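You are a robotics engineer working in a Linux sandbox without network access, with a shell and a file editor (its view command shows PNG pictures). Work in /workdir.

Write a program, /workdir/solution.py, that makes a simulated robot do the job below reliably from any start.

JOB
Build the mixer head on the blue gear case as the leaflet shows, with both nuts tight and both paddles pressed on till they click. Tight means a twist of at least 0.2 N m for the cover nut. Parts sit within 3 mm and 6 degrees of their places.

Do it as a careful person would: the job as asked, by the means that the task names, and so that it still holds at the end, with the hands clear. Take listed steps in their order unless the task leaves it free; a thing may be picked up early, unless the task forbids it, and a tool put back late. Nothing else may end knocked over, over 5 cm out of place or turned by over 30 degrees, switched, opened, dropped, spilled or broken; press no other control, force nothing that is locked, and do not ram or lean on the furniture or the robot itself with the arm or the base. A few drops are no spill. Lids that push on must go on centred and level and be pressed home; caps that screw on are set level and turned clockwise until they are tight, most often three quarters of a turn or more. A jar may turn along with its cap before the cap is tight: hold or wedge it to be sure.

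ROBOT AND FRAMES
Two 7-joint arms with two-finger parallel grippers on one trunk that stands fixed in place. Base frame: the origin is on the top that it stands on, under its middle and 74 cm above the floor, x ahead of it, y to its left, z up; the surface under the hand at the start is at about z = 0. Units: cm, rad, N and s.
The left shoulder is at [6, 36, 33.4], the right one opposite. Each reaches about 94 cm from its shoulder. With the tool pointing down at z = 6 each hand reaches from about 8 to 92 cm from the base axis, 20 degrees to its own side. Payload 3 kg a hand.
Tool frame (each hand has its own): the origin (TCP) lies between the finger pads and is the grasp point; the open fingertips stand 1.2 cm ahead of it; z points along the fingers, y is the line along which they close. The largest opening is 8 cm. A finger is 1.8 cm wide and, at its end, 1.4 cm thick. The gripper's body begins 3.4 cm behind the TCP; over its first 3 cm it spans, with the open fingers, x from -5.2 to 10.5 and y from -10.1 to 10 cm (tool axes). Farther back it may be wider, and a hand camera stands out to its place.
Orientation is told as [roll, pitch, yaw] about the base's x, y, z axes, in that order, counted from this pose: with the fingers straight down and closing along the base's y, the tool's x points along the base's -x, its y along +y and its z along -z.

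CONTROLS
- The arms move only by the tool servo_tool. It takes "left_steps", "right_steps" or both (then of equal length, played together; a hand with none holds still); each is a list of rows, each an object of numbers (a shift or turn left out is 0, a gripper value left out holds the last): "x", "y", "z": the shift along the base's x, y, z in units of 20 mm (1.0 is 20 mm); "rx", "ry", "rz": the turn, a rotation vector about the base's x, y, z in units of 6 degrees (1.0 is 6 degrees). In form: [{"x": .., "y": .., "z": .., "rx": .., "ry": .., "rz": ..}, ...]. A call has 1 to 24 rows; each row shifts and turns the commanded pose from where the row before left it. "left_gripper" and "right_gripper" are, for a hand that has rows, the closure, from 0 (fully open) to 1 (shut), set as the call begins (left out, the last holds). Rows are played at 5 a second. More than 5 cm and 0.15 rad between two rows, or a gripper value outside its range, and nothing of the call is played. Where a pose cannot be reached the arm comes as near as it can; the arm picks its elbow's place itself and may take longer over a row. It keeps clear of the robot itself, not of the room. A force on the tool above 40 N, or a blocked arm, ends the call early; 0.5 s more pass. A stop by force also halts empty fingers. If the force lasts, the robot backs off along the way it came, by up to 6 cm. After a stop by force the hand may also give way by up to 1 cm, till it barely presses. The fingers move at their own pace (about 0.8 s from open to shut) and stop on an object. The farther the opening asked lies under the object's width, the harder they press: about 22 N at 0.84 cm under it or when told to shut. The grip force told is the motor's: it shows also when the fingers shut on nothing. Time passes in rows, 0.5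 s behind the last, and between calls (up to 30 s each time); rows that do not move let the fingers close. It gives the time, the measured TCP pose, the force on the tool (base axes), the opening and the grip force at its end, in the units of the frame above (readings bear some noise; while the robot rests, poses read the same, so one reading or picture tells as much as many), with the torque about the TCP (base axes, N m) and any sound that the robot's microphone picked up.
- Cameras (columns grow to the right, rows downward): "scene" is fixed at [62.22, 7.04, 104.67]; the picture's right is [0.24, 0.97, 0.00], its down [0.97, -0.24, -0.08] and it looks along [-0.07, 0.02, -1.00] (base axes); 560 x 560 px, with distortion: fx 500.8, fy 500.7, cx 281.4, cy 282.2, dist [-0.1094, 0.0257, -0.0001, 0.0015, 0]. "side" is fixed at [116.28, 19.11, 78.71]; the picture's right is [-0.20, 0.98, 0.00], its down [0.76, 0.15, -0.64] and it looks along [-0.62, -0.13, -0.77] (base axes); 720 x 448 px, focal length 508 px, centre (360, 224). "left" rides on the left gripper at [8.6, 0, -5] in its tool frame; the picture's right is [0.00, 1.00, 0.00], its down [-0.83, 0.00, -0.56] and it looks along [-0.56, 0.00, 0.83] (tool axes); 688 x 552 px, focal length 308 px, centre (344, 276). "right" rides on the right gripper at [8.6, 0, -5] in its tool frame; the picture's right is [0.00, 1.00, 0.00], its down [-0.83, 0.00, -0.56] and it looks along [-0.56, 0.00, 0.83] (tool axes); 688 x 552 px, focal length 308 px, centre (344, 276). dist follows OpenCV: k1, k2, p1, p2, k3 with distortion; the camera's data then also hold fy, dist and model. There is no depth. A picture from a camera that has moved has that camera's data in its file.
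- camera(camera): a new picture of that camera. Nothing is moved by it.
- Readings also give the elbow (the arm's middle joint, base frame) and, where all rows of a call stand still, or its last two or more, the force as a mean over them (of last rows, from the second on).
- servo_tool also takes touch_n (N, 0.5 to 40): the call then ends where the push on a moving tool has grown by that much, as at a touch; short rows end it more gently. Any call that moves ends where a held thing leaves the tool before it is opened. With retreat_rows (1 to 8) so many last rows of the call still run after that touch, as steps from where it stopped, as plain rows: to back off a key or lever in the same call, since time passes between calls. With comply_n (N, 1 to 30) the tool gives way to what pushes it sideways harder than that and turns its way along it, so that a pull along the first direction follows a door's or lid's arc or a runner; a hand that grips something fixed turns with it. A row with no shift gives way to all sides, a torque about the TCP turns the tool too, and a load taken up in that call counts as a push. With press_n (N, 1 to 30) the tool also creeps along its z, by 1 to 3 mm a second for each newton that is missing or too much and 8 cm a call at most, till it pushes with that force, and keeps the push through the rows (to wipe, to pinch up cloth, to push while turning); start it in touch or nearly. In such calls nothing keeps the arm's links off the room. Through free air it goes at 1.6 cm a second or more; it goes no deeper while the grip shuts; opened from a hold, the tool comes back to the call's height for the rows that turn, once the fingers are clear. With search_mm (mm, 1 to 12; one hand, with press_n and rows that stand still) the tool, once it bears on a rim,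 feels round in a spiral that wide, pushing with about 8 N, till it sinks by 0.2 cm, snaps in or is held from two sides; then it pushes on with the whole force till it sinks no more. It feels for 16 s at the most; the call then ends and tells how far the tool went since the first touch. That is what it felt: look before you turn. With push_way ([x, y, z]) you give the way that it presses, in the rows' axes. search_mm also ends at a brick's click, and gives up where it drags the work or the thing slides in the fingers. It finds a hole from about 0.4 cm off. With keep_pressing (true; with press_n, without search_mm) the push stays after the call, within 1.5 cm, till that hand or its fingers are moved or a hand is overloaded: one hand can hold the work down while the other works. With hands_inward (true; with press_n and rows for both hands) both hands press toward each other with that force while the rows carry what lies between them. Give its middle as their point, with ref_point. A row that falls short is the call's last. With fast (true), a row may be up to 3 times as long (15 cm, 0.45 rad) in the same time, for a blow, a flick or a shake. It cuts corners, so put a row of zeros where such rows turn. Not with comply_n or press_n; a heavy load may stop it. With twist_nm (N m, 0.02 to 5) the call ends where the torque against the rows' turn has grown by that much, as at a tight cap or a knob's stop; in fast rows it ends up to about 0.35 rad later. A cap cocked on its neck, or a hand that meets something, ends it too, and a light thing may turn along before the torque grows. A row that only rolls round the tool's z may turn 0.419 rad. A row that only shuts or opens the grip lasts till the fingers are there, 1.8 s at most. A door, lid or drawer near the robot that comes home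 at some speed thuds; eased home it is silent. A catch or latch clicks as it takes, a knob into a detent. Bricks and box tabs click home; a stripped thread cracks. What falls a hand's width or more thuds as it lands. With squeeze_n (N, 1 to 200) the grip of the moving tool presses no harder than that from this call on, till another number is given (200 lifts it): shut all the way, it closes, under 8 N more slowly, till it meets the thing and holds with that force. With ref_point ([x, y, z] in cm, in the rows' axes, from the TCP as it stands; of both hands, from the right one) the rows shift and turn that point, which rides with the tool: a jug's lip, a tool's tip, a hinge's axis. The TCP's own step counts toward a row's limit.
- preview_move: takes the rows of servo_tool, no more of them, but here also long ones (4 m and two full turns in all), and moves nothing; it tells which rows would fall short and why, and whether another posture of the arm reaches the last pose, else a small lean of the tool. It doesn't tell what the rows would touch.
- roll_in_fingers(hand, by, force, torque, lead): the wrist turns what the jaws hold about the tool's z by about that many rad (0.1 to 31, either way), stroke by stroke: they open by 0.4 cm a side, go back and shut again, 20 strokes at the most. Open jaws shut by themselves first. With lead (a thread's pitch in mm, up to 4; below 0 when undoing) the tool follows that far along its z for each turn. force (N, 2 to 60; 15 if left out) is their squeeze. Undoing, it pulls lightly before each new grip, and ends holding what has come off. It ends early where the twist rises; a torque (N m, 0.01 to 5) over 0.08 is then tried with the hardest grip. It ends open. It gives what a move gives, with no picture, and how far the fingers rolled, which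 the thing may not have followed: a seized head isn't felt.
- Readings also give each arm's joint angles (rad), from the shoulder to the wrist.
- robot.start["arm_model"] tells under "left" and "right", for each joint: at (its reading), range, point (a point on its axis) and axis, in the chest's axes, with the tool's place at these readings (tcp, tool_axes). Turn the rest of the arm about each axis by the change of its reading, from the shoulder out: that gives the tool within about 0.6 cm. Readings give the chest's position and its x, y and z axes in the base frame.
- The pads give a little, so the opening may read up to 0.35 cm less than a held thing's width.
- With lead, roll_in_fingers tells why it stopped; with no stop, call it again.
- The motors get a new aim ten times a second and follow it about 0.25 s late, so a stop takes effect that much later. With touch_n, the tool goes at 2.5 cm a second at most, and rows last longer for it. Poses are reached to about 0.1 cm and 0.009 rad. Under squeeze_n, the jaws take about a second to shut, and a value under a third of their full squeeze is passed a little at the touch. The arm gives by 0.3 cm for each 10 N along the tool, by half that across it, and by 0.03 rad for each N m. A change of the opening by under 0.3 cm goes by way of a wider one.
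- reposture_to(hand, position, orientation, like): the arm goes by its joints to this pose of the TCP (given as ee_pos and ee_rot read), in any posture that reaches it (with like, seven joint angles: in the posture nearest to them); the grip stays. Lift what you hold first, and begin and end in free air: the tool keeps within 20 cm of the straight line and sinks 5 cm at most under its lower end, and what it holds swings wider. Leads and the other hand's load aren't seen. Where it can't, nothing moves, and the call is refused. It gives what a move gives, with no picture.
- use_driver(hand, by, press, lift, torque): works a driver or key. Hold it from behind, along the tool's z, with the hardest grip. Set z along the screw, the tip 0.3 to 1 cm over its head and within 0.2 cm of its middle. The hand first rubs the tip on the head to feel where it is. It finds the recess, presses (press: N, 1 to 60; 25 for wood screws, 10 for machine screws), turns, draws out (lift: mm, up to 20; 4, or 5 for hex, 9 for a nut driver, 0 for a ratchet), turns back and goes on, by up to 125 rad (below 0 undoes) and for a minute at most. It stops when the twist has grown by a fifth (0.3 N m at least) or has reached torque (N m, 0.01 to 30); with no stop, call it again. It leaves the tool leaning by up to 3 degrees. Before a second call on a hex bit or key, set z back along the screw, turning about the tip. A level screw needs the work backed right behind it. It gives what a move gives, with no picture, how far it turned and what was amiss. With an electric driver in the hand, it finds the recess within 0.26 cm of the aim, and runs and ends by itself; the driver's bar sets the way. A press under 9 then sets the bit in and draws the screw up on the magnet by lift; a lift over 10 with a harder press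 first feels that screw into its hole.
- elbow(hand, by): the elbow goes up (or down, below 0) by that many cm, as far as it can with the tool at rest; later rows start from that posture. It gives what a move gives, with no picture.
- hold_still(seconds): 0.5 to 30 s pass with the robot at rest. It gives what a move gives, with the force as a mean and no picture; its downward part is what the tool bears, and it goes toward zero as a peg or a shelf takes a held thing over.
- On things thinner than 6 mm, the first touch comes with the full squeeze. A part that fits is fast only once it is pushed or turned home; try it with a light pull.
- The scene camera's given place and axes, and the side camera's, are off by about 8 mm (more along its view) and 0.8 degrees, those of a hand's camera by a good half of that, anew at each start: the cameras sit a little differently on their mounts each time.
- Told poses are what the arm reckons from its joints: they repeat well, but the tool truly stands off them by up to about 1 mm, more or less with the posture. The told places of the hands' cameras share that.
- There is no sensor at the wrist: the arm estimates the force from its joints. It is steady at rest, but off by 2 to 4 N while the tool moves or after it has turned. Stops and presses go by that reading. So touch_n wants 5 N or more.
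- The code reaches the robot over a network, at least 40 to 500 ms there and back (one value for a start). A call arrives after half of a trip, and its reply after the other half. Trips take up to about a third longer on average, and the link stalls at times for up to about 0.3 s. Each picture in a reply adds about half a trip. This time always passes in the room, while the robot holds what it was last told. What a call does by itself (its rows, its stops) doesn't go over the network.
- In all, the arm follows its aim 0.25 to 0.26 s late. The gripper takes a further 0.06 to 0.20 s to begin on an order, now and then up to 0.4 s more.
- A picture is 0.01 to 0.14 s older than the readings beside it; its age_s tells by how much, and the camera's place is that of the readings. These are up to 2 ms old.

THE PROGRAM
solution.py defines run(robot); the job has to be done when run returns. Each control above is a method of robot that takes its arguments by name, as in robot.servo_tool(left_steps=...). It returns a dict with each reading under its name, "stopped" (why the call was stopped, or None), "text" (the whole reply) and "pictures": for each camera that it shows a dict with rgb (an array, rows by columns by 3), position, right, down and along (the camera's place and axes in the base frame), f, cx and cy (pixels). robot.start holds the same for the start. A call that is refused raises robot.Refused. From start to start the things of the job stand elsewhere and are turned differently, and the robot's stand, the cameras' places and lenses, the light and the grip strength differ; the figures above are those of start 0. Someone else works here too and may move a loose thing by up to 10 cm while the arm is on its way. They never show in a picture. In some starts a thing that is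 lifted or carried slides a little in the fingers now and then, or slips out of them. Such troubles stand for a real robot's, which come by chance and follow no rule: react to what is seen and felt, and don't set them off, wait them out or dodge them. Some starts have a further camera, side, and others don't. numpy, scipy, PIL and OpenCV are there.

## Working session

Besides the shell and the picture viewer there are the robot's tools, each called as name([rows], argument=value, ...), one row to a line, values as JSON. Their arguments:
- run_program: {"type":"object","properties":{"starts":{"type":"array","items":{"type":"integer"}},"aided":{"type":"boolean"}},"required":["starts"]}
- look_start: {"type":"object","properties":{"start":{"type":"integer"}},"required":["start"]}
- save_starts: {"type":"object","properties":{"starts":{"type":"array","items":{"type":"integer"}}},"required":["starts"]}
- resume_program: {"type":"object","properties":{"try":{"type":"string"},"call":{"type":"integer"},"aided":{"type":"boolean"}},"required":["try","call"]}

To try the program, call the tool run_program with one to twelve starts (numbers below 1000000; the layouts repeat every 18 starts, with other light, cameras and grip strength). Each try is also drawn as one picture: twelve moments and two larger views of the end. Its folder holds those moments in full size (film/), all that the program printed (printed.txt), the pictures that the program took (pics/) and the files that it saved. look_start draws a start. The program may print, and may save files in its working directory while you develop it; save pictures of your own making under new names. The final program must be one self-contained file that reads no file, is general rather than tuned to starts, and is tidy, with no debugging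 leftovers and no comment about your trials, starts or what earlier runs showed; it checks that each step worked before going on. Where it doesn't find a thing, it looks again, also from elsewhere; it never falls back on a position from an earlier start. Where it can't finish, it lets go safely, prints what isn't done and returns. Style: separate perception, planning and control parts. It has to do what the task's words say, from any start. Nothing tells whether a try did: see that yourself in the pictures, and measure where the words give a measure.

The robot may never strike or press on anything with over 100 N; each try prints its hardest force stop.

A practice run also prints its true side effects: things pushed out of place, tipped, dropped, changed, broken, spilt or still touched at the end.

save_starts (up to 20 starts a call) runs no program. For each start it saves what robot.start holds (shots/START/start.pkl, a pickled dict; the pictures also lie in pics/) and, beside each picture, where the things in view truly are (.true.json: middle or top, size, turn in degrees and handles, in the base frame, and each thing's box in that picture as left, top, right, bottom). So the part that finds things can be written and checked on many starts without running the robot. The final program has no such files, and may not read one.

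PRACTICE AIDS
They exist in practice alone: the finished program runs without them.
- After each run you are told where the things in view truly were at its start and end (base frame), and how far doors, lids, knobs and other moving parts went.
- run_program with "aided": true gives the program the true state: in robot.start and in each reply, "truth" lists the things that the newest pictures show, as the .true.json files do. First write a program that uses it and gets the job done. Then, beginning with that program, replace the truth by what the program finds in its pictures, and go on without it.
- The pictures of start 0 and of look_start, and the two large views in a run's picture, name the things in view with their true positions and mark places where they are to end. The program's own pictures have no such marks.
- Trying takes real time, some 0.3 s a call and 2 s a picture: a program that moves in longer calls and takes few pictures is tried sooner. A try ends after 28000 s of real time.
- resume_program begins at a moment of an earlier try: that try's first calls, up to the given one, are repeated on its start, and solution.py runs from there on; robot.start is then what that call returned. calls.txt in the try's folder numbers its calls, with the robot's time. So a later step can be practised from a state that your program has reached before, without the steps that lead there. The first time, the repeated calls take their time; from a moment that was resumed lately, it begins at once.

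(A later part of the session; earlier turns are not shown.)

run_program(starts=[126,133,135,120,121,124,132,131], aided=true)

```text
start 126: the program ran to its end; ended at 1041 s after 574 calls; force stops 0; side effects: none; picture: runs/036_start126/film.png
truly, at the start (base frame, cm): sun gear middle [56.6, 16.8, 1.8], turned 18.0 degrees; bronze bush middle [63.0, 18.4, 0.8], turned -138.0 degrees; planet gear middle [77.1, 25.8, 2.8], turned -145.0 degrees; shaft seal middle [36.0, 8.5, 0.5], turned -81.0 degrees; bronze bush middle [67.7, 17.6, 0.8], turned 46.0 degrees; planet gear middle [81.1, 17.3, 2.8], turned 110.0 degrees; shaft seal middle [54.0, -17.9, 0.5], turned -88.0 degrees; sealing ring middle [80.6, 3.0, 0.4], turned -19.0 degrees; gear cover middle [39.8, -3.3, 1.1], turned 180.0 degrees; cover nut middle [54.1, 7.6, 0.9], turned -131.0 degrees; mixing paddle middle [24.5, 13.8, 3.6], turned -143.0 degrees; cover nut middle [31.4, -17.6, 0.9], turned 167.0 degrees; mixing paddle middle [25.6, -2.3, 3.6], turned -2.0 degrees; leaflet middle [63.6, -31.6, 13.3], turned 180.0 degrees
truly, at the end (base frame, cm): sun gear middle [59.0, -2.0, 5.1], turned 0.0 degrees; bronze bush middle [62.2, -2.0, 3.8], turned -128.0 degrees; planet gear middle [55.8, -2.0, 6.1], turned -102.0 degrees; shaft seal middle [36.0, 8.5, 0.5], turned -81.0 degrees; bronze bush middle [55.8, -2.0, 3.8], turned 12.0 degrees; planet gear middle [62.2, -2.0, 6.1], turned 124.0 degrees; shaft seal middle [52.5, -18.0, 0.5], turned -89.0 degrees; sealing ring middle [59.0, -2.0, 4.6], turned -75.0 degrees; gear cover middle [59.0, -2.0, 6.1], turned -180.0 degrees; cover nut middle [54.0, 9.9, 0.9], turned -126.0 degrees; mixing paddle middle [24.5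, 13.8, 3.6], turned -143.0 degrees; cover nut middle [31.4, -17.6, 0.9], turned 167.0 degrees; mixing paddle middle [25.6, -2.3, 3.6], turned -2.0 degrees
INJECT sealing ring [-3.87  2.18  6.1 ]
Setback: injected drop.
INJECT sealing ring [-1.72 -2.42  6.1 ]
Setback: injected drop.
Setback: there is no room to put the sealing ring down.
Setback: there is no room to put the sealing ring down.
Setback: there is no room to put the sealing ring down.
Setback: there is no room to put the sealing ring down.
Setback: the gear cover isn't where it was.
INJECT gear cover [-0.67 -1.39  5.3 ]
Setback: injected drop.
Setback: no gear cover was found that a hand can take.
Setback: the gear cover isn't where it was.
Setback: the gear cover isn't where it was.
Setback: the gear cover isn't where it was.
Setback: the gear cover isn't where it was.
INJECT gear cover [-4.01  3.18  5.3 ]
Setback: injected drop.
Gave up: enough. Not fitted: cover nut, cover nut, shaft seal, shaft seal, mixing paddle, mixing paddle.
calls 574 clock 1041.4 real 1229 in calls 688 cpu 289 MB 572

start 133: the program ran to its end; ended at 801 s after 431 calls; force stops 0; side effects: none; picture: runs/036_start133/film.png
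truly, at the start (base frame, cm): sun gear middle [48.4, -14.4, 1.8], turned -168.0 degrees; bronze bush middle [34.4, 8.7, 0.8], turned 21.0 degrees; planet gear middle [44.0, -25.4, 2.8], turned -43.0 degrees; shaft seal middle [68.1, -22.0, 0.5], turned 55.0 degrees; bronze bush middle [42.1, 14.9, 0.8], turned 66.0 degrees; planet gear middle [32.1, -4.9, 2.8], turned 11.0 degrees; shaft seal middle [60.7, -15.7, 0.5], turned 8.0 degrees; sealing ring middle [17.6, 11.0, 0.4], turned -48.0 degrees; gear cover middle [68.4, 11.1, 1.1], turned 128.0 degrees; cover nut middle [52.8, -8.8, 0.9], turned -168.0 degrees; mixing paddle middle [55.0, -15.9, 3.6], turned -116.0 degrees; cover nut middle [68.0, -1.8, 0.9], turned -32.0 degrees; mixing paddle middle [77.9, -15.5, 3.6], turned -29.0 degrees; leaflet middle [54.9, 33.4, 13.3], turned 0.0 degrees; paddle holder middle [86.0, 0.0, 1.2], turned 0.0 degrees
truly, at the end (base frame, cm): sun gear middle [51.0, 2.0, 5.1], turned -90.0 degrees; bronze bush middle [54.2, 2.0, 3.8], turned -1.0 degrees; planet gear middle [47.8, 2.0, 6.1], turned -56.0 degrees; shaft seal middle [68.1, -22.0, 0.5], turned 55.0 degrees; bronze bush middle [47.8, 2.0, 3.8], turned -14.0 degrees; planet gear middle [54.2, 2.0, 6.1], turned -33.0 degrees; shaft seal middle [60.7, -15.7, 0.5], turned 8.0 degrees; sealing ring middle [51.0, 1.9, 4.6], turned -89.0 degrees; gear cover middle [50.9, 1.9, 6.1], turned -180.0 degrees; cover nut middle [53.5, -13.2, 0.9], turned -145.0 degrees; mixing paddle middle [55.0, -15.9, 3.6], turned -116.0 degrees; cover nut middle [68.0, -1.8, 0.9], turned -32.0 degrees; mixing paddle middle [77.9, -15.5, 3.6], turned -29.0 degrees
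INJECT sealing ring [-0.54 -3.98  6.1 ]
Setback: injected drop.
INJECT sealing ring [-1.56  1.15  6.1 ]
Setback: injected drop.
INJECT gear cover [ 1.05 -4.61  5.3 ]
Setback: injected drop.
Setback: the gear cover isn't where it was.
Setback: the gear cover isn't where it was.
INJECT gear cover [-2.37  2.52  5.3 ]
Setback: injected drop.
Gave up: enough. Not fitted: cover nut, cover nut, shaft seal, shaft seal, mixing paddle, mixing paddle.
calls 431 clock 800.5 real 1167 in calls 509 cpu 301 MB 404

start 135: the program ran to its end; ended at 892 s after 465 calls; force stops 0; side effects: none; picture: runs/036_start135/film.png
truly, at the start (base frame, cm): sun gear middle [40.5, 15.8, 1.8], turned 47.0 degrees; bronze bush middle [35.1, -6.4, 0.8], turned 144.0 degrees; planet gear middle [36.0, -0.6, 2.8], turned -93.0 degrees; shaft seal middle [50.6, 13.5, 0.5], turned -145.0 degrees; bronze bush middle [20.7, -11.9, 0.8], turned 86.0 degrees; planet gear middle [35.5, -13.3, 2.8], turned 72.0 degrees; shaft seal middle [57.3, -10.4, 0.5], turned 118.0 degrees; sealing ring middle [16.7, 11.5, 0.4], turned 90.0 degrees; gear cover middle [68.5, 4.3, 1.1], turned -178.0 degrees; cover nut middle [76.7, -14.4, 0.9], turned 102.0 degrees; mixing paddle middle [86.4, 22.1, 3.6], turned 29.0 degrees; cover nut middle [48.4, -11.5, 0.9], turned -105.0 degrees; mixing paddle middle [65.1, -6.7, 3.6], turned -179.0 degrees; leaflet middle [47.7, 32.3, 13.3], turned -2.0 degrees; paddle holder middle [84.3, 13.0, 1.2], turned -35.0 degrees
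truly, at the end (base frame, cm): sun gear middle [51.0, 2.0, 5.1], turned 90.0 degrees; bronze bush middle [47.8, 2.0, 3.8], turned 87.0 degrees; planet gear middle [54.2, 2.0, 6.1], turned -125.0 degrees; shaft seal middle [51.1, 16.7, 0.5], turned -126.0 degrees; bronze bush middle [54.2, 2.0, 3.8], turned 79.0 degrees; planet gear middle [47.8, 2.0, 6.1], turned 33.0 degrees; shaft seal middle [56.0, -7.0, 0.5], turned 92.0 degrees; sealing ring middle [51.0, 2.1, 4.6], turned 84.0 degrees; gear cover middle [51.0, 2.0, 6.1], turned 180.0 degrees; cover nut middle [76.7, -14.4, 0.9], turned 102.0 degrees; mixing paddle middle [86.4, 22.1, 3.6], turned 29.0 degrees; cover nut middle [48.4, -11.5, 0.9], turned -105.0 degrees; mixing paddle middle [67.4, -9.0, 3.6], turned -40.0 degrees
Setback: the bronze bush isn't where it was.
INJECT sealing ring [-1.47  0.71  6.1 ]
Setback: injected drop.
Setback: there is no room to put the sealing ring down.
INJECT sealing ring [-1.91  4.65  6.1 ]
Setback: injected drop.
INJECT gear cover [-0.34  1.79  5.3 ]
Setback: injected drop.
INJECT gear cover [ 4.   -3.86  5.3 ]
Setback: injected drop.
Setback: the right arm didn't get through (stopped in row 8 (right hand): the held thing left the tool; the commanded pose is now the measured one).
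Gave up: enough. Not fitted: cover nut, cover nut, shaft seal, shaft seal, mixing paddle, mixing paddle.
calls 465 clock 891.4 real 1053 in calls 572 cpu 216 MB 430

start 120: the program ran to its end; ended at 981 s after 490 calls; force stops 0; side effects: none; picture: runs/036_start120/film.png
truly, at the start (base frame, cm): sun gear middle [34.8, 20.6, 1.8], turned 138.0 degrees; bronze bush middle [37.2, 6.4, 0.8], turned -80.0 degrees; planet gear middle [23.1, 11.2, 2.8], turned 1.0 degrees; shaft seal middle [89.7, -11.4, 0.5], turned -118.0 degrees; bronze bush middle [14.0, -0.3, 0.8], turned 164.0 degrees; planet gear middle [23.9, -14.8, 2.8], turned -81.0 degrees; shaft seal middle [57.9, -16.5, 0.5], turned 174.0 degrees; sealing ring middle [39.1, -10.9, 0.4], turned -135.0 degrees; gear cover middle [65.6, 4.8, 1.1], turned -53.0 degrees; cover nut middle [72.0, -14.7, 0.9], turned -34.0 degrees; mixing paddle middle [90.2, 9.8, 3.6], turned 43.0 degrees; cover nut middle [42.7, 12.4, 0.9], turned 53.0 degrees; mixing paddle middle [75.2, -7.8, 3.6], turned 25.0 degrees; leaflet middle [63.3, 29.6, 13.3], turned -10.0 degrees
truly, at the end (base frame, cm): sun gear middle [51.0, 2.0, 5.1], turned 91.0 degrees; bronze bush middle [54.2, 2.0, 3.8], turned -92.0 degrees; planet gear middle [54.2, 2.0, 6.1], turned -35.0 degrees; shaft seal middle [89.7, -11.4, 0.5], turned -118.0 degrees; bronze bush middle [47.8, 2.0, 3.8], turned 153.0 degrees; planet gear middle [47.8, 2.0, 6.1], turned 10.0 degrees; shaft seal middle [57.9, -16.5, 0.5], turned 174.0 degrees; sealing ring middle [51.0, 2.0, 4.6], turned -49.0 degrees; gear cover middle [51.0, 2.0, 6.1], turned 0.0 degrees; cover nut middle [72.0, -14.7, 0.9], turned -34.0 degrees; mixing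 paddle middle [90.2, 9.8, 3.6], turned 43.0 degrees; cover nut middle [42.7, 12.4, 0.9], turned 53.0 degrees; mixing paddle middle [75.2, -7.8, 3.6], turned 25.0 degrees
Setback: the sun gear has slid in the fingers.
Setback: the right arm didn't get through (stopped in row 14 (right hand): the held thing left the tool; the commanded pose is now the measured one).
INJECT sealing ring [-1.28 -6.51  6.1 ]
Setback: injected drop.
Setback: the sealing ring isn't where it was.
INJECT sealing ring [-0.67  1.38  6.1 ]
Setback: injected drop.
Setback: the sealing ring isn't where it was.
INJECT gear cover [-3.32 -0.8   5.3 ]
Setback: injected drop.
INJECT gear cover [-3.45 -4.92  5.3 ]
Setback: injected drop.
Gave up: enough. Not fitted: cover nut, cover nut, shaft seal, shaft seal, mixing paddle, mixing paddle.
calls 490 clock 981.3 real 1382 in calls 657 cpu 360 MB 490

start 121: the program ran to its end; ended at 767 s after 429 calls; force stops 0; side effects: none; picture: runs/036_start121/film.png
truly, at the start (base frame, cm): sun gear middle [16.9, 0.4, 1.8], turned -138.0 degrees; bronze bush middle [41.9, -11.6, 0.8], turned -8.0 degrees; planet gear middle [46.6, -18.3, 2.8], turned 9.0 degrees; shaft seal middle [42.0, 16.4, 0.5], turned 46.0 degrees; bronze bush middle [27.2, 9.2, 0.8], turned 39.0 degrees; planet gear middle [23.6, 2.1, 2.8], turned 29.0 degrees; shaft seal middle [71.7, -24.0, 0.5], turned -119.0 degrees; sealing ring middle [9.5, 13.2, 0.4], turned -80.0 degrees; gear cover middle [60.5, 6.0, 1.1], turned 132.0 degrees; cover nut middle [57.3, -22.0, 0.9], turned -92.0 degrees; mixing paddle middle [53.9, -11.7, 3.6], turned 169.0 degrees; cover nut middle [47.5, 16.7, 0.9], turned 59.0 degrees; mixing paddle middle [82.7, 8.2, 3.6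], turned -20.0 degrees; leaflet middle [45.3, 30.9, 13.3], turned -3.0 degrees; paddle holder middle [76.0, 0.0, 1.2], turned 0.0 degrees
truly, at the end (base frame, cm): sun gear middle [41.0, 2.0, 5.1], turned -89.0 degrees; bronze bush middle [44.2, 2.0, 3.8], turned 38.0 degrees; planet gear middle [44.2, 2.0, 6.1], turned -79.0 degrees; shaft seal middle [41.7, 17.5, 0.5], turned 57.0 degrees; bronze bush middle [37.8, 2.0, 3.8], turned 108.0 degrees; planet gear middle [37.8, 2.0, 6.1], turned 10.0 degrees; shaft seal middle [71.7, -24.0, 0.5], turned -119.0 degrees; sealing ring middle [41.1, 2.0, 4.6], turned 3.0 degrees; gear cover middle [41.1, 2.0, 6.1], turned 180.0 degrees; cover nut middle [57.3, -22.0, 0.9], turned -92.0 degrees; mixing paddle middle [57.1, -17.3, 0.9], turned -130.0 degrees; cover nut middle [47.5, 16.7, 0.9], turned 59.0 degrees; mixing paddle middle [82.7, 8.2, 3.6], turned -20.0 degrees
INJECT sealing ring [0.47 7.94 6.1 ]
Setback: injected drop.
Setback: the sealing ring has slipped out of the fingers.
Setback: the sealing ring isn't where it was.
INJECT sealing ring [-4.69 -1.44  6.1 ]
Setback: injected drop.
INJECT gear cover [-0.09 -4.08  5.3 ]
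Setback: injected drop.
INJECT gear cover [ 3.65 -2.07  5.3 ]
Setback: injected drop.
Gave up: enough. Not fitted: cover nut, cover nut, shaft seal, shaft seal, mixing paddle, mixing paddle.
calls 429 clock 767.1 real 859 in calls 511 cpu 149 MB 569

start 124: the program ran to its end; ended at 1034 s after 550 calls; force stops 0; side effects: none; picture: runs/036_start124/film.png
truly, at the start (base frame, cm): sun gear middle [55.9, -12.9, 1.8], turned 20.0 degrees; bronze bush middle [50.7, 13.6, 0.8], turned -169.0 degrees; planet gear middle [41.9, -2.5, 2.8], turned 73.0 degrees; shaft seal middle [82.8, -16.9, 0.5], turned -10.0 degrees; bronze bush middle [46.9, -14.4, 0.8], turned -176.0 degrees; planet gear middle [23.9, -14.8, 2.8], turned 75.0 degrees; shaft seal middle [84.9, -22.6, 0.5], turned -133.0 degrees; sealing ring middle [20.0, -2.8, 0.4], turned 1.0 degrees; gear cover middle [71.4, -13.1, 1.1], turned -96.0 degrees; cover nut middle [63.4, 15.0, 0.9], turned -92.0 degrees; mixing paddle middle [84.9, 8.5, 3.6], turned -155.0 degrees; cover nut middle [68.8, -1.8, 0.9], turned 161.0 degrees; mixing paddle middle [72.9, 16.2, 3.6], turned -27.0 degrees; leaflet middle [52.5, 31.2, 13.3], turned 2.0 degrees
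truly, at the end (base frame, cm): sun gear middle [56.0, 2.0, 5.1], turned -1.0 degrees; bronze bush middle [52.8, 2.0, 3.8], turned -126.0 degrees; planet gear middle [59.2, 2.0, 6.1], turned 58.0 degrees; shaft seal middle [82.8, -16.9, 0.5], turned -10.0 degrees; bronze bush middle [59.2, 2.0, 3.8], turned -177.0 degrees; planet gear middle [52.8, 2.0, 6.1], turned 78.0 degrees; shaft seal middle [84.9, -22.6, 0.5], turned -133.0 degrees; sealing ring middle [56.0, 1.9, 4.6], turned -58.0 degrees; gear cover middle [56.0, 2.0, 6.1], turned -180.0 degrees; cover nut middle [64.5, 18.4, 0.9], turned -90.0 degrees; mixing paddle middle [84.9, 8.5, 3.6], turned -155.0 degrees; cover nut middle [68.8, -1.8, 0.9], turned 161.0 degrees; mixing paddle middle [72.9, 16.2, 3.6], turned -27.0 degrees
INJECT sealing ring [-0.03  4.41  6.1 ]
Setback: injected drop.
Setback: there is no room to put the sealing ring down.
Setback: the fingers didn't close on the sealing ring as they should.
Setback: the fingers didn't close on the sealing ring as they should.
Setback: the fingers didn't close on the sealing ring as they should.
INJECT sealing ring [ 4.6  -4.62  6.1 ]
Setback: injected drop.
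Setback: the sealing ring isn't where it was.
INJECT gear cover [-3.64 -2.03  5.3 ]
Setback: injected drop.
Setback: the fingers met something over the gear cover.
Setback: the gear cover isn't where it was.
Setback: the gear cover isn't where it was.
Setback: the gear cover isn't where it was.
INJECT gear cover [3.33 3.42 5.3 ]
Setback: injected drop.
Gave up: enough. Not fitted: cover nut, cover nut, shaft seal, shaft seal, mixing paddle, mixing paddle.
calls 550 clock 1034.3 real 1200 in calls 627 cpu 297 MB 422

start 132: the program ran to its end; ended at 855 s after 474 calls; force stops 1, the hardest at 40 N; side effects: none; picture: runs/036_start132/film.png
truly, at the start (base frame, cm): sun gear middle [53.7, -14.8, 1.8], turned 116.0 degrees; bronze bush middle [62.4, 12.0, 0.8], turned 175.0 degrees; planet gear middle [81.6, 18.2, 2.8], turned -125.0 degrees; shaft seal middle [38.1, -16.3, 0.5], turned 9.0 degrees; bronze bush middle [57.2, 14.0, 0.8], turned 69.0 degrees; planet gear middle [72.5, 6.3, 2.8], turned 60.0 degrees; shaft seal middle [62.1, 3.8, 0.5], turned 89.0 degrees; sealing ring middle [83.5, -0.7, 0.4], turned 3.0 degrees; gear cover middle [26.0, -12.8, 1.1], turned 178.0 degrees; cover nut middle [30.3, 19.1, 0.9], turned -67.0 degrees; mixing paddle middle [7.8, -17.4, 3.6], turned 92.0 degrees; cover nut middle [36.8, 4.1, 0.9], turned 33.0 degrees; mixing paddle middle [28.1, 6.0, 3.6], turned 106.0 degrees; leaflet middle [51.0, -32.6, 13.3], turned 179.0 degrees
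truly, at the end (base frame, cm): sun gear middle [49.0, -2.0, 5.1], turned 90.0 degrees; bronze bush middle [52.2, -2.0, 3.8], turned -141.0 degrees; planet gear middle [52.2, -2.0, 6.1], turned 166.0 degrees; shaft seal middle [38.1, -16.3, 0.5], turned 9.0 degrees; bronze bush middle [45.8, -2.0, 3.8], turned 137.0 degrees; planet gear middle [45.8, -2.0, 6.1], turned 12.0 degrees; shaft seal middle [66.4, 7.3, 0.5], turned 123.0 degrees; sealing ring middle [49.0, -2.0, 4.6], turned 35.0 degrees; gear cover middle [49.0, -2.0, 6.1], turned -180.0 degrees; cover nut middle [30.3, 19.1, 0.9], turned -67.0 degrees; mixing paddle middle [7.8, -17.4, 3.6], turned 92.0 degrees; cover nut middle [36.8, 4.1, 0.9], turned 33.0 degrees; mixing paddle middle [28.1, 6.0, 3.6], turned 106.0 degrees
INJECT sealing ring [-3.91 -5.29  6.1 ]
Setback: injected drop.
INJECT sealing ring [ 2.91 -1.97  6.1 ]
Setback: injected drop.
INJECT gear cover [7.3  1.02 5.3 ]
Setback: injected drop.
Setback: no gear cover was found that a hand can take.
Setback: the gear cover isn't where it was.
Setback: the gear cover isn't where it was.
Setback: the gear cover isn't where it was.
INJECT gear cover [ 0.85 -2.18  5.3 ]
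Setback: injected drop.
Setback: the gear cover isn't where it was.
Setback: the gear cover isn't where it was.
Gave up: enough. Not fitted: cover nut, cover nut, shaft seal, shaft seal, mixing paddle, mixing paddle.
calls 474 clock 855.0 real 944 in calls 573 cpu 156 MB 555

start 131: the program ran to its end; ended at 1095 s after 526 calls; force stops 0; side effects: none; picture: runs/036_start131/film.png
truly, at the start (base frame, cm): sun gear middle [31.9, -11.2, 1.8], turned -18.0 degrees; bronze bush middle [40.8, -12.4, 0.8], turned 46.0 degrees; planet gear middle [7.6, -4.9, 2.8], turned 111.0 degrees; shaft seal middle [75.4, -11.9, 0.5], turned -140.0 degrees; bronze bush middle [21.8, -15.6, 0.8], turned -157.0 degrees; planet gear middle [25.3, -9.9, 2.8], turned 70.0 degrees; shaft seal middle [46.9, -17.2, 0.5], turned -39.0 degrees; sealing ring middle [15.6, 13.8, 0.4], turned -156.0 degrees; gear cover middle [62.9, 2.9, 1.1], turned 48.0 degrees; cover nut middle [38.6, -17.4, 0.9], turned 91.0 degrees; mixing paddle middle [86.0, 5.1, 3.6], turned -84.0 degrees; cover nut middle [65.1, -16.0, 0.9], turned 92.0 degrees; mixing paddle middle [57.1, -11.0, 3.6], turned -132.0 degrees; leaflet middle [48.9, 31.1, 13.3], turned -5.0 degrees; paddle holder middle [81.0, 0.0, 1.2], turned 0.0 degrees
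truly, at the end (base frame, cm): sun gear middle [46.0, 2.0, 5.1], turned -90.0 degrees; bronze bush middle [49.2, 2.0, 3.8], turned 12.0 degrees; planet gear middle [42.9, 2.0, 6.1], turned 124.0 degrees; shaft seal middle [75.4, -11.9, 0.5], turned -140.0 degrees; bronze bush middle [42.8, 2.0, 3.8], turned -180.0 degrees; planet gear middle [49.2, 2.0, 6.1], turned 11.0 degrees; shaft seal middle [47.9, -22.4, 0.5], turned 131.0 degrees; sealing ring middle [46.0, 2.1, 4.6], turned 111.0 degrees; gear cover middle [46.1, 2.0, 6.1], turned 0.0 degrees; cover nut middle [36.2, -24.4, 0.9], turned 68.0 degrees; mixing paddle middle [86.0, 5.1, 3.6], turned -84.0 degrees; cover nut middle [65.1, -16.0, 0.9], turned 92.0 degrees; mixing paddle middle [57.1, -11.0, 3.6], turned -132.0 degrees
INJECT sealing ring [ 0.68 -5.84  6.1 ]
Setback: injected drop.
INJECT sealing ring [4.08 2.89 6.1 ]
Setback: injected drop.
Setback: the sealing ring isn't where it was.
INJECT gear cover [-2.06 -0.99  5.3 ]
Setback: injected drop.
Setback: no gear cover was found that a hand can take.
Setback: no gear cover was found that a hand can take.
INJECT gear cover [-2.19 -3.05  5.3 ]
Setback: injected drop.
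Setback: the fingers met something over the gear cover.
Setback: the fingers met something over the gear cover.
Setback: the gear cover isn't where it was.
Setback: the fingers met something over the gear cover.
Setback: the gear cover isn't where it was.
Setback: the gear cover isn't where it was.
Gave up: enough. Not fitted: cover nut, cover nut, shaft seal, shaft seal, mixing paddle, mixing paddle.
calls 526 clock 1094.6 real 1432 in calls 721 cpu 341 MB 413
```

```bash
cd /workdir; grep -n -B6 -A4 "limit" runs/036_start132/notes.txt | cut -c1-200; for s in 126 132; do echo == $s; awk '/INJECT/{p=1} p' runs/036_start$s/notes.txt | grep -vE "^Setback|PREVIEW| held | case | lower | grip " | sed 's/array//g' | cut -c1-130 | head -62; done
```

```text
86-#283 527s seen sealing ring [45.03 17.77  0.  ] moved [ 0.01 -0.16  0.  ] score 0.81
87-#285 529s seen sealing ring [45.02 17.78  0.  ] moved [-0.02  0.    0.  ] score 0.75
88-#287 533s grip 0.55 35.5 off (array([ 0.02, -0.  ,  0.01]), array([0., 0., 0.]))
89-#288 533s held [-0.02 -6.24  1.46] 0.75
90-#292 540s hold [ 0.03 -0.02 -0.  ] 0.69 [ 0.04 -0.01 -0.02] [-0.  0. -0.] 0.69 px 0.5
91-#292 540s case [0.04 0.   0.04] lag [-0.    0.03  0.05]
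92:   #294 STOP stopped in row 5 (right hand): the force on the tool passed its limit at 40 N (the readings are from after the []
93-#294 546s lower -0.16 [ 0.01 -0.03] [ 0.3  0.1 -0.5]
94-#298 550s inspect sealing ring [0.02 0.   0.01] [-0.  0. -0.] proud 0.03 0.78
95-#298 550s FITTED sealing ring
96-#298 550s PLAN gear cover [ 26.13 -12.78   1.12] left yaw 2.95 lean 0.00 cost 2.9 seat
== 126
INJECT sealing ring [-3.87  2.18  6.1 ]
#199 313s SETBACK injected drop
#216 329s searched [55.12  0.1  11.42] missing [] [55.   -0.08  4.19] 0.49
#216 329s PLAN sealing ring [55.   -0.08  4.19] left yaw 4.65 lean -0.09 cost 6.2 0.49
#219 346s seen sealing ring [55.2  -0.11  3.84] moved [0.04 0.05 0.  ] score 0.69
#221 347s seen sealing ring [55.16 -0.13  3.78] moved [-0.05 -0.02 -0.06] score 0.72
#221 347s seen sealing ring [55.15 -0.14  3.78] moved [-0.01 -0.01  0.  ] score 0.72
#233 375s PLAN sealing ring [62.99 17.94  0.4 ] left yaw 0.79 lean 0.00 cost 3.6 seat
#237 383s seen sealing ring [63.28 17.27  0.  ] moved [ 0.3  -0.68  0.  ] score 0.75
#239 385s seen sealing ring [63.33 17.25  0.  ] moved [ 0.05 -0.02  0.  ] score 0.77
INJECT sealing ring [-1.72 -2.42  6.1 ]
#246 395s SETBACK injected drop
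#260 411s searched [57.23 -4.48 11.5 ] missing [] [56.55 -6.23  4.21] 0.54
#260 411s PLAN sealing ring [56.55 -6.23  4.21] left yaw -0.51 lean 0.00 cost 5.5 0.54
#264 438s seen sealing ring [56.66 -6.05  3.87] moved [0.03 0.   0.  ] score 0.75
#266 440s seen sealing ring [56.66 -6.07  3.82] moved [-0.01 -0.02 -0.06] score 0.74
#266 440s seen sealing ring [56.65 -6.06  3.82] moved [-0.    0.01  0.  ] score 0.75
#270 447s SETBACK there is no room to put the sealing ring down
#277 463s PLAN sealing ring [56.62 -6.49  4.1 ] left yaw -0.35 lean 0.09 cost 5.3 0.54
#280 472s seen sealing ring [56.55 -6.33  3.76] moved [-0.15 -0.03  0.  ] score 0.7
#282 474s seen sealing ring [56.55 -6.3   3.83] moved [-0.    0.04  0.07] score 0.73
#282 474s seen sealing ring [56.55 -6.3   3.83] moved [-0. -0.  0.] score 0.73
#286 481s SETBACK there is no room to put the sealing ring down
#293 497s PLAN sealing ring [56.33 -6.64  4.13] left yaw -0.37 lean 0.09 cost 5.4 0.55
#296 509s seen sealing ring [56.45 -6.29  3.8 ] moved [0.04 0.16 0.  ] score 0.69
#298 511s seen sealing ring [56.45 -6.28  3.84] moved [0.   0.01 0.04] score 0.72
#298 511s seen sealing ring [56.45 -6.29  3.84] moved [-0.   -0.01  0.  ] score 0.74
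#302 518s SETBACK there is no room to put the sealing ring down
#310 534s PLAN sealing ring [56.42 -6.76  4.16] left yaw -0.36 lean 0.09 cost 5.3 0.54
#313 546s seen sealing ring [56.32 -6.33  3.82] moved [-0.19  0.25  0.  ] score 0.68
#315 548s seen sealing ring [56.35 -6.31  3.87] moved [0.03 0.02 0.04] score 0.73
#315 548s seen sealing ring [56.36 -6.31  3.87] moved [ 0.01 -0.    0.  ] score 0.75
#319 555s SETBACK there is no room to put the sealing ring down
#327 572s PLAN sealing ring [56.19 -6.72  4.23] right yaw 1.08 lean -0.17 cost 5.2 0.53
#333 594s seen sealing ring [56.35 -6.33  3.89] moved [0.06 0.21 0.  ] score 0.77
#335 596s seen sealing ring [56.36 -6.33  3.84] moved [ 0.02 -0.   -0.04] score 0.77
#335 596s seen sealing ring [56.37 -6.33  3.84] moved [ 0. -0.  0.] score 0.77
#342 610s hold [-0.04  0.04 -0.01] 0.57 [-0.05  0.04  0.03] [-0.02 -0.   -0.  ] 0.7 px 3.4
#346 620s PLAN sealing ring [62.99 17.94  0.4 ] right yaw 3.53 lean 0.00 cost 3.7 seat
#349 625s seen sealing ring [62.91 18.01  0.  ] moved [-0.08  0.07  0.  ] score 0.8
#351 627s seen sealing ring [62.91 18.03  0.  ] moved [-0.    0.03  0.  ] score 0.72
#358 637s hold [ 0.07  0.04 -0.03] 0.52 [0.07 0.08 0.02] [-0.01  0.    0.  ] 0.65 px 4.3
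#364 646s inspect sealing ring [-0.02 -0.02  0.03] [ 0.01 -0.01  0.  ] proud 0.13 0.72
#364 646s FITTED sealing ring
#364 646s PLAN gear cover [39.83 -3.29  1.12] right yaw 2.75 lean 0.00 cost 2.2 seat
#367 651s seen gear cover [39.85 -3.31  0.  ] moved [ 0.02 -0.02 -0.  ] score 0.82
#369 653s seen gear cover [39.95 -3.14  0.  ] moved [0.1  0.17 0.  ] score 0.11
#381 671s searched [39.85 -3.31  1.12] missing [] [42.41  2.05  1.12] 0.0
#381 671s SETBACK the gear cover isn't where it was
#381 671s PLAN gear cover [42.41  2.05  1.12] right yaw 0.20 lean 0.00 cost 2.2 seat
#384 675s seen gear cover [42.37  2.06  0.  ] moved [-0.04  0.01 -0.  ] score 0.81
#386 677s seen gear cover [42.38  2.05  0.  ] moved [ 0.02 -0.01  0.  ] score 0.77
INJECT gear cover [-0.67 -1.39  5.3 ]
#393 689s SETBACK injected drop
#408 710s searched [58.31 -3.43 11.56] missing [] [ 61.11 -15.33   1.12] 0.0
#422 735s searched [ 53.91 -17.88   0.45] missing [] [ 52.51 -18.1    0.45] 0.0
#422 735s SETBACK no gear cover was found that a hand can take
#422 735s PLAN gear cover [ 61.11 -15.33   1.12] left yaw 4.12 lean 0.00 cost 7.9 seat
#428 748s seen gear cover [ 61.15 -15.45   0.  ] moved [ 0.04 -0.13 -0.  ] score 0.45
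#430 749s seen gear cover [ 61.16 -15.5    0.  ] moved [ 0.01 -0.05  0.  ] score 0.33
#442 763s searched [ 61.15 -15.45   1.12] missing [] [ 61.12 -15.45   1.12] 0.0
#442 763s SETBACK the gear cover isn't where it was
== 132
INJECT sealing ring [-3.91 -5.29  6.1 ]
#202 347s SETBACK injected drop
#217 370s searched [45.18 -7.31 11.54] missing [] [45.68 -4.21  4.26] 0.48
#217 370s PLAN sealing ring [45.68 -4.21  4.26] right yaw -1.54 lean 0.44 cost 6.0 0.48
#221 393s seen sealing ring [45.87 -4.26  3.91] moved [ 0.03 -0.15  0.  ] score 0.66
#223 394s seen sealing ring [45.89 -4.27  3.95] moved [ 0.02 -0.01  0.05] score 0.74
#223 394s seen sealing ring [45.88 -4.27  3.95] moved [-0. -0.  0.] score 0.74
#234 424s PLAN sealing ring [49.02 17.93  0.4 ] right yaw 1.57 lean 0.00 cost 3.7 seat
#240 441s seen sealing ring [49.24 17.55  0.  ] moved [ 0.22 -0.38  0.  ] score 0.8
#242 442s seen sealing ring [49.2  17.56  0.  ] moved [-0.03  0.01  0.  ] score 0.79
INJECT sealing ring [ 2.91 -1.97  6.1 ]
#249 454s SETBACK injected drop
#264 474s searched [51.95 -4.03 11.52] missing [] [51.83 -5.54  4.16] 0.48
#264 474s PLAN sealing ring [51.83 -5.54  4.16] right yaw 1.58 lean -0.17 cost 6.2 0.48
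#267 494s seen sealing ring [51.7  -5.42  3.81] moved [-0.02 -0.02  0.  ] score 0.76
#269 495s seen sealing ring [51.68 -5.41  3.83] moved [-0.02  0.01  0.02] score 0.78
#269 495s seen sealing ring [51.68 -5.41  3.83] moved [-0.    0.01  0.  ] score 0.78
#280 523s PLAN sealing ring [45.02 17.93  0.4 ] right yaw 1.77 lean 0.00 cost 3.5 seat
#283 527s seen sealing ring [45.03 17.77  0.  ] moved [ 0.01 -0.16  0.  ] score 0.81
#285 529s seen sealing ring [45.02 17.78  0.  ] moved [-0.02  0.    0.  ] score 0.75
#292 540s hold [ 0.03 -0.02 -0.  ] 0.69 [ 0.04 -0.01 -0.02] [-0.  0. -0.] 0.69 px 0.5
   #294 STOP stopped in row 5 (right hand): the force on the tool passed its limit at 40 N (the readings are from after the []
#298 550s inspect sealing ring [0.02 0.   0.01] [-0.  0. -0.] proud 0.03 0.78
#298 550s FITTED sealing ring
#298 550s PLAN gear cover [ 26.13 -12.78   1.12] left yaw 2.95 lean 0.00 cost 2.9 seat
#305 565s seen gear cover [ 26.08 -12.79   0.  ] moved [-0.06 -0.01  0.  ] score 0.78
#307 567s seen gear cover [ 26.06 -12.81   0.  ] moved [-0.02 -0.01  0.  ] score 0.78
INJECT gear cover [7.3  1.02 5.3 ]
#314 580s SETBACK injected drop
#329 597s searched [56.38 -1.01 11.44] missing [] [63.19  0.18  1.12] 0.0
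#339 616s searched [62.11  3.86  0.45] missing [] [66.4   7.3   0.45] 0.0
#339 616s SETBACK no gear cover was found that a hand can take
#339 616s PLAN gear cover [63.19  0.18  1.12] left yaw 3.34 lean 0.00 cost 2.6 seat
#342 619s seen gear cover [63.06  0.14  0.  ] moved [-0.13 -0.04 -0.  ] score 0.41
#344 621s seen gear cover [63.16  0.18  0.  ] moved [0.09 0.04 0.  ] score 0.32
#353 632s searched [63.06  0.14  1.12] missing [] [63.13  0.16  1.12] 0.0
#353 632s SETBACK the gear cover isn't where it was
#353 632s PLAN gear cover [63.13  0.16  1.12] left yaw 2.95 lean 0.00 cost 2.6 seat
#356 639s seen gear cover [63.08  0.27  0.  ] moved [-0.05  0.11 -0.  ] score 0.39
#358 641s seen gear cover [63.08  0.28  0.  ] moved [0.   0.01 0.  ] score 0.29
#365 653s searched [63.08  0.27  1.12] missing [] [63.26  0.24  1.12] 0.0
#365 653s SETBACK the gear cover isn't where it was
#365 653s PLAN gear cover [63.26  0.24  1.12] left yaw 3.34 lean 0.00 cost 2.6 seat
#369 662s seen gear cover [63.08  0.13  0.  ] moved [-0.18 -0.11  0.  ] score 0.42
#371 664s seen gear cover [63.11  0.2   0.  ] moved [0.03 0.07 0.  ] score 0.3
#380 675s searched [63.08  0.13  1.12] missing [] [63.18  0.2   1.5 ] 0.06
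#380 675s SETBACK the gear cover isn't where it was
#380 675s PLAN gear cover [63.18  0.2   1.5 ] left yaw 3.34 lean 0.00 cost 2.6 seat
#383 695s seen gear cover [63.09  0.18  0.38] moved [-0.01 -0.03  0.  ] score 0.85
#385 697s seen gear cover [63.12  0.17  0.4 ] moved [ 0.03 -0.01  0.02] score 0.81
#385 697s seen gear cover [63.13  0.16  0.4 ] moved [ 0.01 -0.01  0.  ] score 0.8
INJECT gear cover [ 0.85 -2.18  5.3 ]
#392 710s SETBACK injected drop
#406 728s searched [49.8  -4.25 11.52] missing [] [ 52.22 -15.62   1.12] 0.0
#406 728s PLAN gear cover [ 52.22 -15.62   1.12] left yaw 4.12 lean 0.00 cost 10.2 seat
#409 733s seen gear cover [ 52.19 -15.74   0.  ] moved [-0.03 -0.12  0.  ] score 0.42
#411 735s seen gear cover [ 52.21 -15.74   0.  ] moved [0.02 0.01 0.  ] score 0.29
#420 748s searched [ 52.19 -15.74   1.12] missing [] [ 52.23 -15.64   1.12] 0.0
#420 748s SETBACK the gear cover isn't where it was
#420 748s PLAN gear cover [ 52.23 -15.64   1.12] left yaw 4.12 lean 0.00 cost 9.7 seat
#423 752s seen gear cover [ 52.05 -15.75   0.  ] moved [-0.18 -0.11 -0.  ] score 0.44
#425 754s seen gear cover [ 52.1 -16.    0. ] moved [ 0.05 -0.25  0.  ] score 0.3
```

```bash
cd /workdir && for s in 124 135; do echo == $s; awk '/INJECT/{p=1} p' runs/036_start$s/notes.txt | grep -vE "^Setback|PREVIEW| case | lower | seen " | sed 's/array//g' | cut -c1-130 | head -22; done; echo == 131;  awk '/INJECT gear/{p=1} p' runs/036_start131/notes.txt | grep -vE "^Setback|PREVIEW| case | lower " | sed 's/array//g' | cut -c1-110 | head -42; grep -h -B3 "inspect sealing" runs/03[2356]*/notes.txt | grep lower | awk '{print $4,$NF}' | tr '\n' ';'
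```

```text
== 124
INJECT sealing ring [-0.03  4.41  6.1 ]
#198 318s SETBACK injected drop
#212 333s searched [56.    6.41 11.45] missing [] [56.07  5.22  4.09] 0.57
#212 333s PLAN sealing ring [56.07  5.22  4.09] left yaw 3.00 lean -0.09 cost 7.0 0.57
#220 360s grip 0.72 38.3 off (([-0.01, -0.03, -0.11]), ([-0.01, -0.  ,  0.  ]))
#221 360s held [ 0.93 -5.14  4.35] 0.72
#222 363s SETBACK there is no room to put the sealing ring down
#229 378s PLAN sealing ring [56.15  5.44  5.67] left yaw 3.06 lean 0.17 cost 3.6 0.58
#236 400s grip 0.0 28.0 off (([ 0.01, -0.04,  0.01]), ([-0.  , -0.01, -0.  ]))
#238 403s SETBACK the fingers didn't close on the sealing ring as they should
#238 403s PLAN sealing ring [56.03  4.65  5.35] right yaw 3.26 lean 0.09 cost 5.1 0.61
#249 434s grip 0.0 29.3 off (([-0.1 ,  0.08,  0.04]), ([ 0.  , -0.  , -0.01]))
#251 437s SETBACK the fingers didn't close on the sealing ring as they should
#251 437s PLAN sealing ring [56.16  4.82  5.07] left yaw 4.24 lean -0.09 cost 7.2 0.61
#262 465s grip 0.0 29.6 off (([-0.04, -0.07, -0.05]), ([0., 0., 0.]))
#264 468s SETBACK the fingers didn't close on the sealing ring as they should
#264 468s PLAN sealing ring [56.23  5.37  4.74] right yaw 1.99 lean 0.52 cost 8.5 0.59
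#274 492s grip 0.58 37.9 off (([0.04, 0.  , 0.1 ]), ([ 0.  , -0.01, -0.  ]))
#275 492s held [-0.05 -5.94  3.02] 0.29
#283 512s PLAN sealing ring [36.03  6.02  0.39] right yaw 0.98 lean 0.00 cost 3.6 seat
#290 523s grip 0.58 38.0 off (([ 0.  ,  0.04, -0.07]), ([-0., -0., -0.]))
#291 523s held [ 0.02 -6.26  1.39] 0.67
== 135
INJECT sealing ring [-1.47  0.71  6.1 ]
#216 358s SETBACK injected drop
#230 374s searched [49.56  2.67 11.53] missing [] [49.83  3.82  4.77] 0.42
#230 374s PLAN sealing ring [49.83  3.82  4.77] right yaw 3.59 lean -0.09 cost 5.6 0.42
#238 405s grip 0.73 34.9 off (([ 0.06,  0.01, -0.03]), ([ 0., -0.,  0.]))
#239 405s held [ 0.26 -5.57  3.75] 0.58
#240 408s SETBACK there is no room to put the sealing ring down
#253 428s searched [49.73  3.81 12.54] missing [] [52.59  1.13  4.84] 0.32
#253 428s PLAN sealing ring [52.59  1.13  4.84] right yaw 0.73 lean -0.09 cost 6.3 0.32
#260 455s grip 0.54 35.1 off (([-0.02,  0.08,  0.06]), ([ 0., -0., -0.]))
#261 455s held [ 0.44 -5.97  3.13] 0.18
#269 477s PLAN sealing ring [31.03  1.99  0.4 ] right yaw 0.59 lean 0.00 cost 3.5 seat
#276 488s grip 0.53 35.0 off (([ 0.  ,  0.03, -0.03]), ([-0., -0., -0.]))
#277 488s held [-0.   -6.34  1.47] 0.71
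INJECT sealing ring [-1.91  4.65  6.1 ]
#281 495s SETBACK injected drop
#292 508s searched [49.1   6.61 11.43] missing [] [51.43  8.95  3.48] 0.5
#292 508s PLAN sealing ring [51.43  8.95  3.48] right yaw 1.52 lean 0.35 cost 3.6 0.5
#299 538s grip 0.54 35.0 off (([ 0.02,  0.03, -0.01]), ([-0.,  0., -0.]))
#300 538s held [-0.   -6.32  1.61] 0.49
#304 547s hold [ 0.1   0.2  -0.01] 0.31 [0.18 0.13 0.61] [-0.08  0.    0.  ] 0.72 px 20.8
#307 551s hold [-0.03 -0.01  0.  ] 0.72 [-0.03 -0.01  0.  ] [0. 0. 0.] 0.72 px 0.3
== 131
INJECT gear cover [-2.06 -0.99  5.3 ]
#340 710s SETBACK injected drop
#354 731s searched [44.22  1.03 11.51] missing [] [ 40.74 -14.68   1.12] 0.0
#371 777s searched [ 46.96 -17.17   0.45] missing [] [ 47.97 -22.32   0.45] 0.0
#371 777s SETBACK no gear cover was found that a hand can take
#389 817s searched [ 38.68 -17.34   0.9 ] missing [] [ 36.54 -24.35   0.9 ] 0.0
#389 817s SETBACK no gear cover was found that a hand can take
#389 817s PLAN gear cover [ 40.74 -14.68   1.12] left yaw 0.39 lean 0.00 cost 2.9 seat
#392 823s seen gear cover [ 40.98 -14.71   0.  ] moved [ 0.24 -0.04  0.  ] score 0.77
#394 825s seen gear cover [ 40.94 -14.73   0.  ] moved [-0.04 -0.01  0.  ] score 0.67
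#396 830s grip 2.8 29.9 off (([-0.05,  0.05,  0.07]), ([-0.,  0., -0.]))
#397 830s held [-0.01 -0.08  2.27] 0.62
INJECT gear cover [-2.19 -3.05  5.3 ]
#401 839s SETBACK injected drop
#415 860s searched [44.03 -1.01 11.54] missing [] [ 40.18 -10.11   1.12] 0.0
#415 860s PLAN gear cover [ 40.18 -10.11   1.12] left yaw 0.59 lean 0.00 cost 3.8 seat
#419 870s seen gear cover [ 40.27 -10.1    0.  ] moved [ 0.09  0.   -0.  ] score 0.46
#421 873s seen gear cover [ 40.26 -10.13   0.  ] moved [-0.01 -0.02  0.  ] score 0.39
#423 879s SETBACK the fingers met something over the gear cover
#423 879s PLAN gear cover [ 40.26 -10.13   1.12] right yaw 0.59 lean 0.00 cost 4.6 seat
#429 893s seen gear cover [ 40.11 -10.07   0.  ] moved [-0.15  0.06  0.  ] score 0.47
#431 896s seen gear cover [ 40.26 -10.07   0.  ] moved [0.15 0.   0.  ] score 0.36
#433 901s SETBACK the fingers met something over the gear cover
#433 901s PLAN gear cover [ 40.26 -10.07   1.12] right yaw 4.91 lean 0.26 cost 5.7 0.0
#436 912s seen gear cover [ 39.96 -10.18   0.  ] moved [-0.3  -0.11  0.  ] score 0.48
#438 914s seen gear cover [ 40.1 -10.3   0. ] moved [ 0.14 -0.12  0.  ] score 0.33
#447 931s searched [ 39.96 -10.18   1.12] missing [] [ 40.08 -10.05   1.12] 0.0
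#447 931s SETBACK the gear cover isn't where it was
#447 931s PLAN gear cover [ 40.08 -10.05   1.12] right yaw 3.53 lean 0.00 cost 7.8 seat
#450 935s seen gear cover [ 39.83 -10.19   0.  ] moved [-0.25 -0.15  0.  ] score 0.46
#452 937s seen gear cover [ 39.9  -10.18   0.  ] moved [0.07 0.02 0.  ] score 0.38
#454 943s SETBACK the fingers met something over the gear cover
#454 943s PLAN gear cover [ 39.9  -10.18   1.12] left yaw 3.53 lean 0.00 cost 7.8 seat
#461 959s seen gear cover [ 40.14 -10.2    0.  ] moved [ 0.24 -0.03  0.  ] score 0.45
#463 961s seen gear cover [ 40.17 -10.25   0.  ] moved [ 0.04 -0.04  0.  ] score 0.35
#472 976s searched [ 40.14 -10.2    1.12] missing [] [ 40.46 -10.14   1.12] 0.0
#472 976s SETBACK the gear cover isn't where it was
#472 976s PLAN gear cover [ 40.46 -10.14   1.12] left yaw 3.53 lean 0.00 cost 8.4 seat
#476 985s seen gear cover [ 40.22 -10.16   0.  ] moved [-0.24 -0.02  0.  ] score 0.45
#478 987s seen gear cover [ 40.19 -10.27   0.  ] moved [-0.03 -0.11  0.  ] score 0.35
#487 1001s searched [ 40.22 -10.16   1.12] missing [] [ 40.35 -10.18   1.63] 0.07
#487 1001s SETBACK the gear cover isn't where it was
-0.02 3.2];0.03 -0.5];0.06 1.2];-0.08 1.7];-0.02 2.2];-0.06 2.5];0.1 2.6];-0.1 1.3];-0.13 -0.4];-0.12 -0.8];-0.06 ];-0.12 -0.2];-0.15 -0.5];-0.16 0.3];-0.12 1.2];-0.11 -1.9];-0.07 -0.9];-0.12 2.5];-0.1 -0.1];-0.13 -0.2];-0.08 0.3];-0.16 -0.5];-0.06 1.8];-0.12 1.2];
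```

```bash
cd /workdir; wc -l src/*; cat mk.sh fin.sh; cat dev/ed.py
```

```text
    15 src/00_head.py
   263 src/10_geometry.py
   118 src/20_models.py
    90 src/25_kinds.py
   196 src/30_edges.py
   109 src/35_search.py
   193 src/40_finder.py
    75 src/45_track.py
    94 src/50_chain.py
   155 src/55_routes.py
   215 src/60_grasps.py
   182 src/70_control.py
   162 src/80_bench.py
   249 src/85_handling.py
   246 src/90_assembly.py
  2362 total
#!/bin/bash
cd /workdir && cat src/*.py "$@" dev/hook.py > solution.py && python3 -m py_compile solution.py && wc -l solution.py
#!/bin/bash
# the final build: no notes, no hook
cat /workdir/src/*.py | grep -vE '^\s*note\(' > ${1:-/workdir/solution.py}
def sub(f,a,b,n=1):
    import glob
    f=glob.glob(f'/workdir/src/{f}*.py')[0]; s=open(f).read(); assert s.count(a)==n,(f,a,s.count(a)); open(f,'w').write(s.replace(a,b))
def between(f,a,b,new):
    import glob
    f=glob.glob(f'/workdir/src/{f}*.py')[0]; s=open(f).read(); i=s.index(a); j=s.index(b,i+1) if b else len(s); open(f,'w').write(s[:i]+new+s[j:])
```

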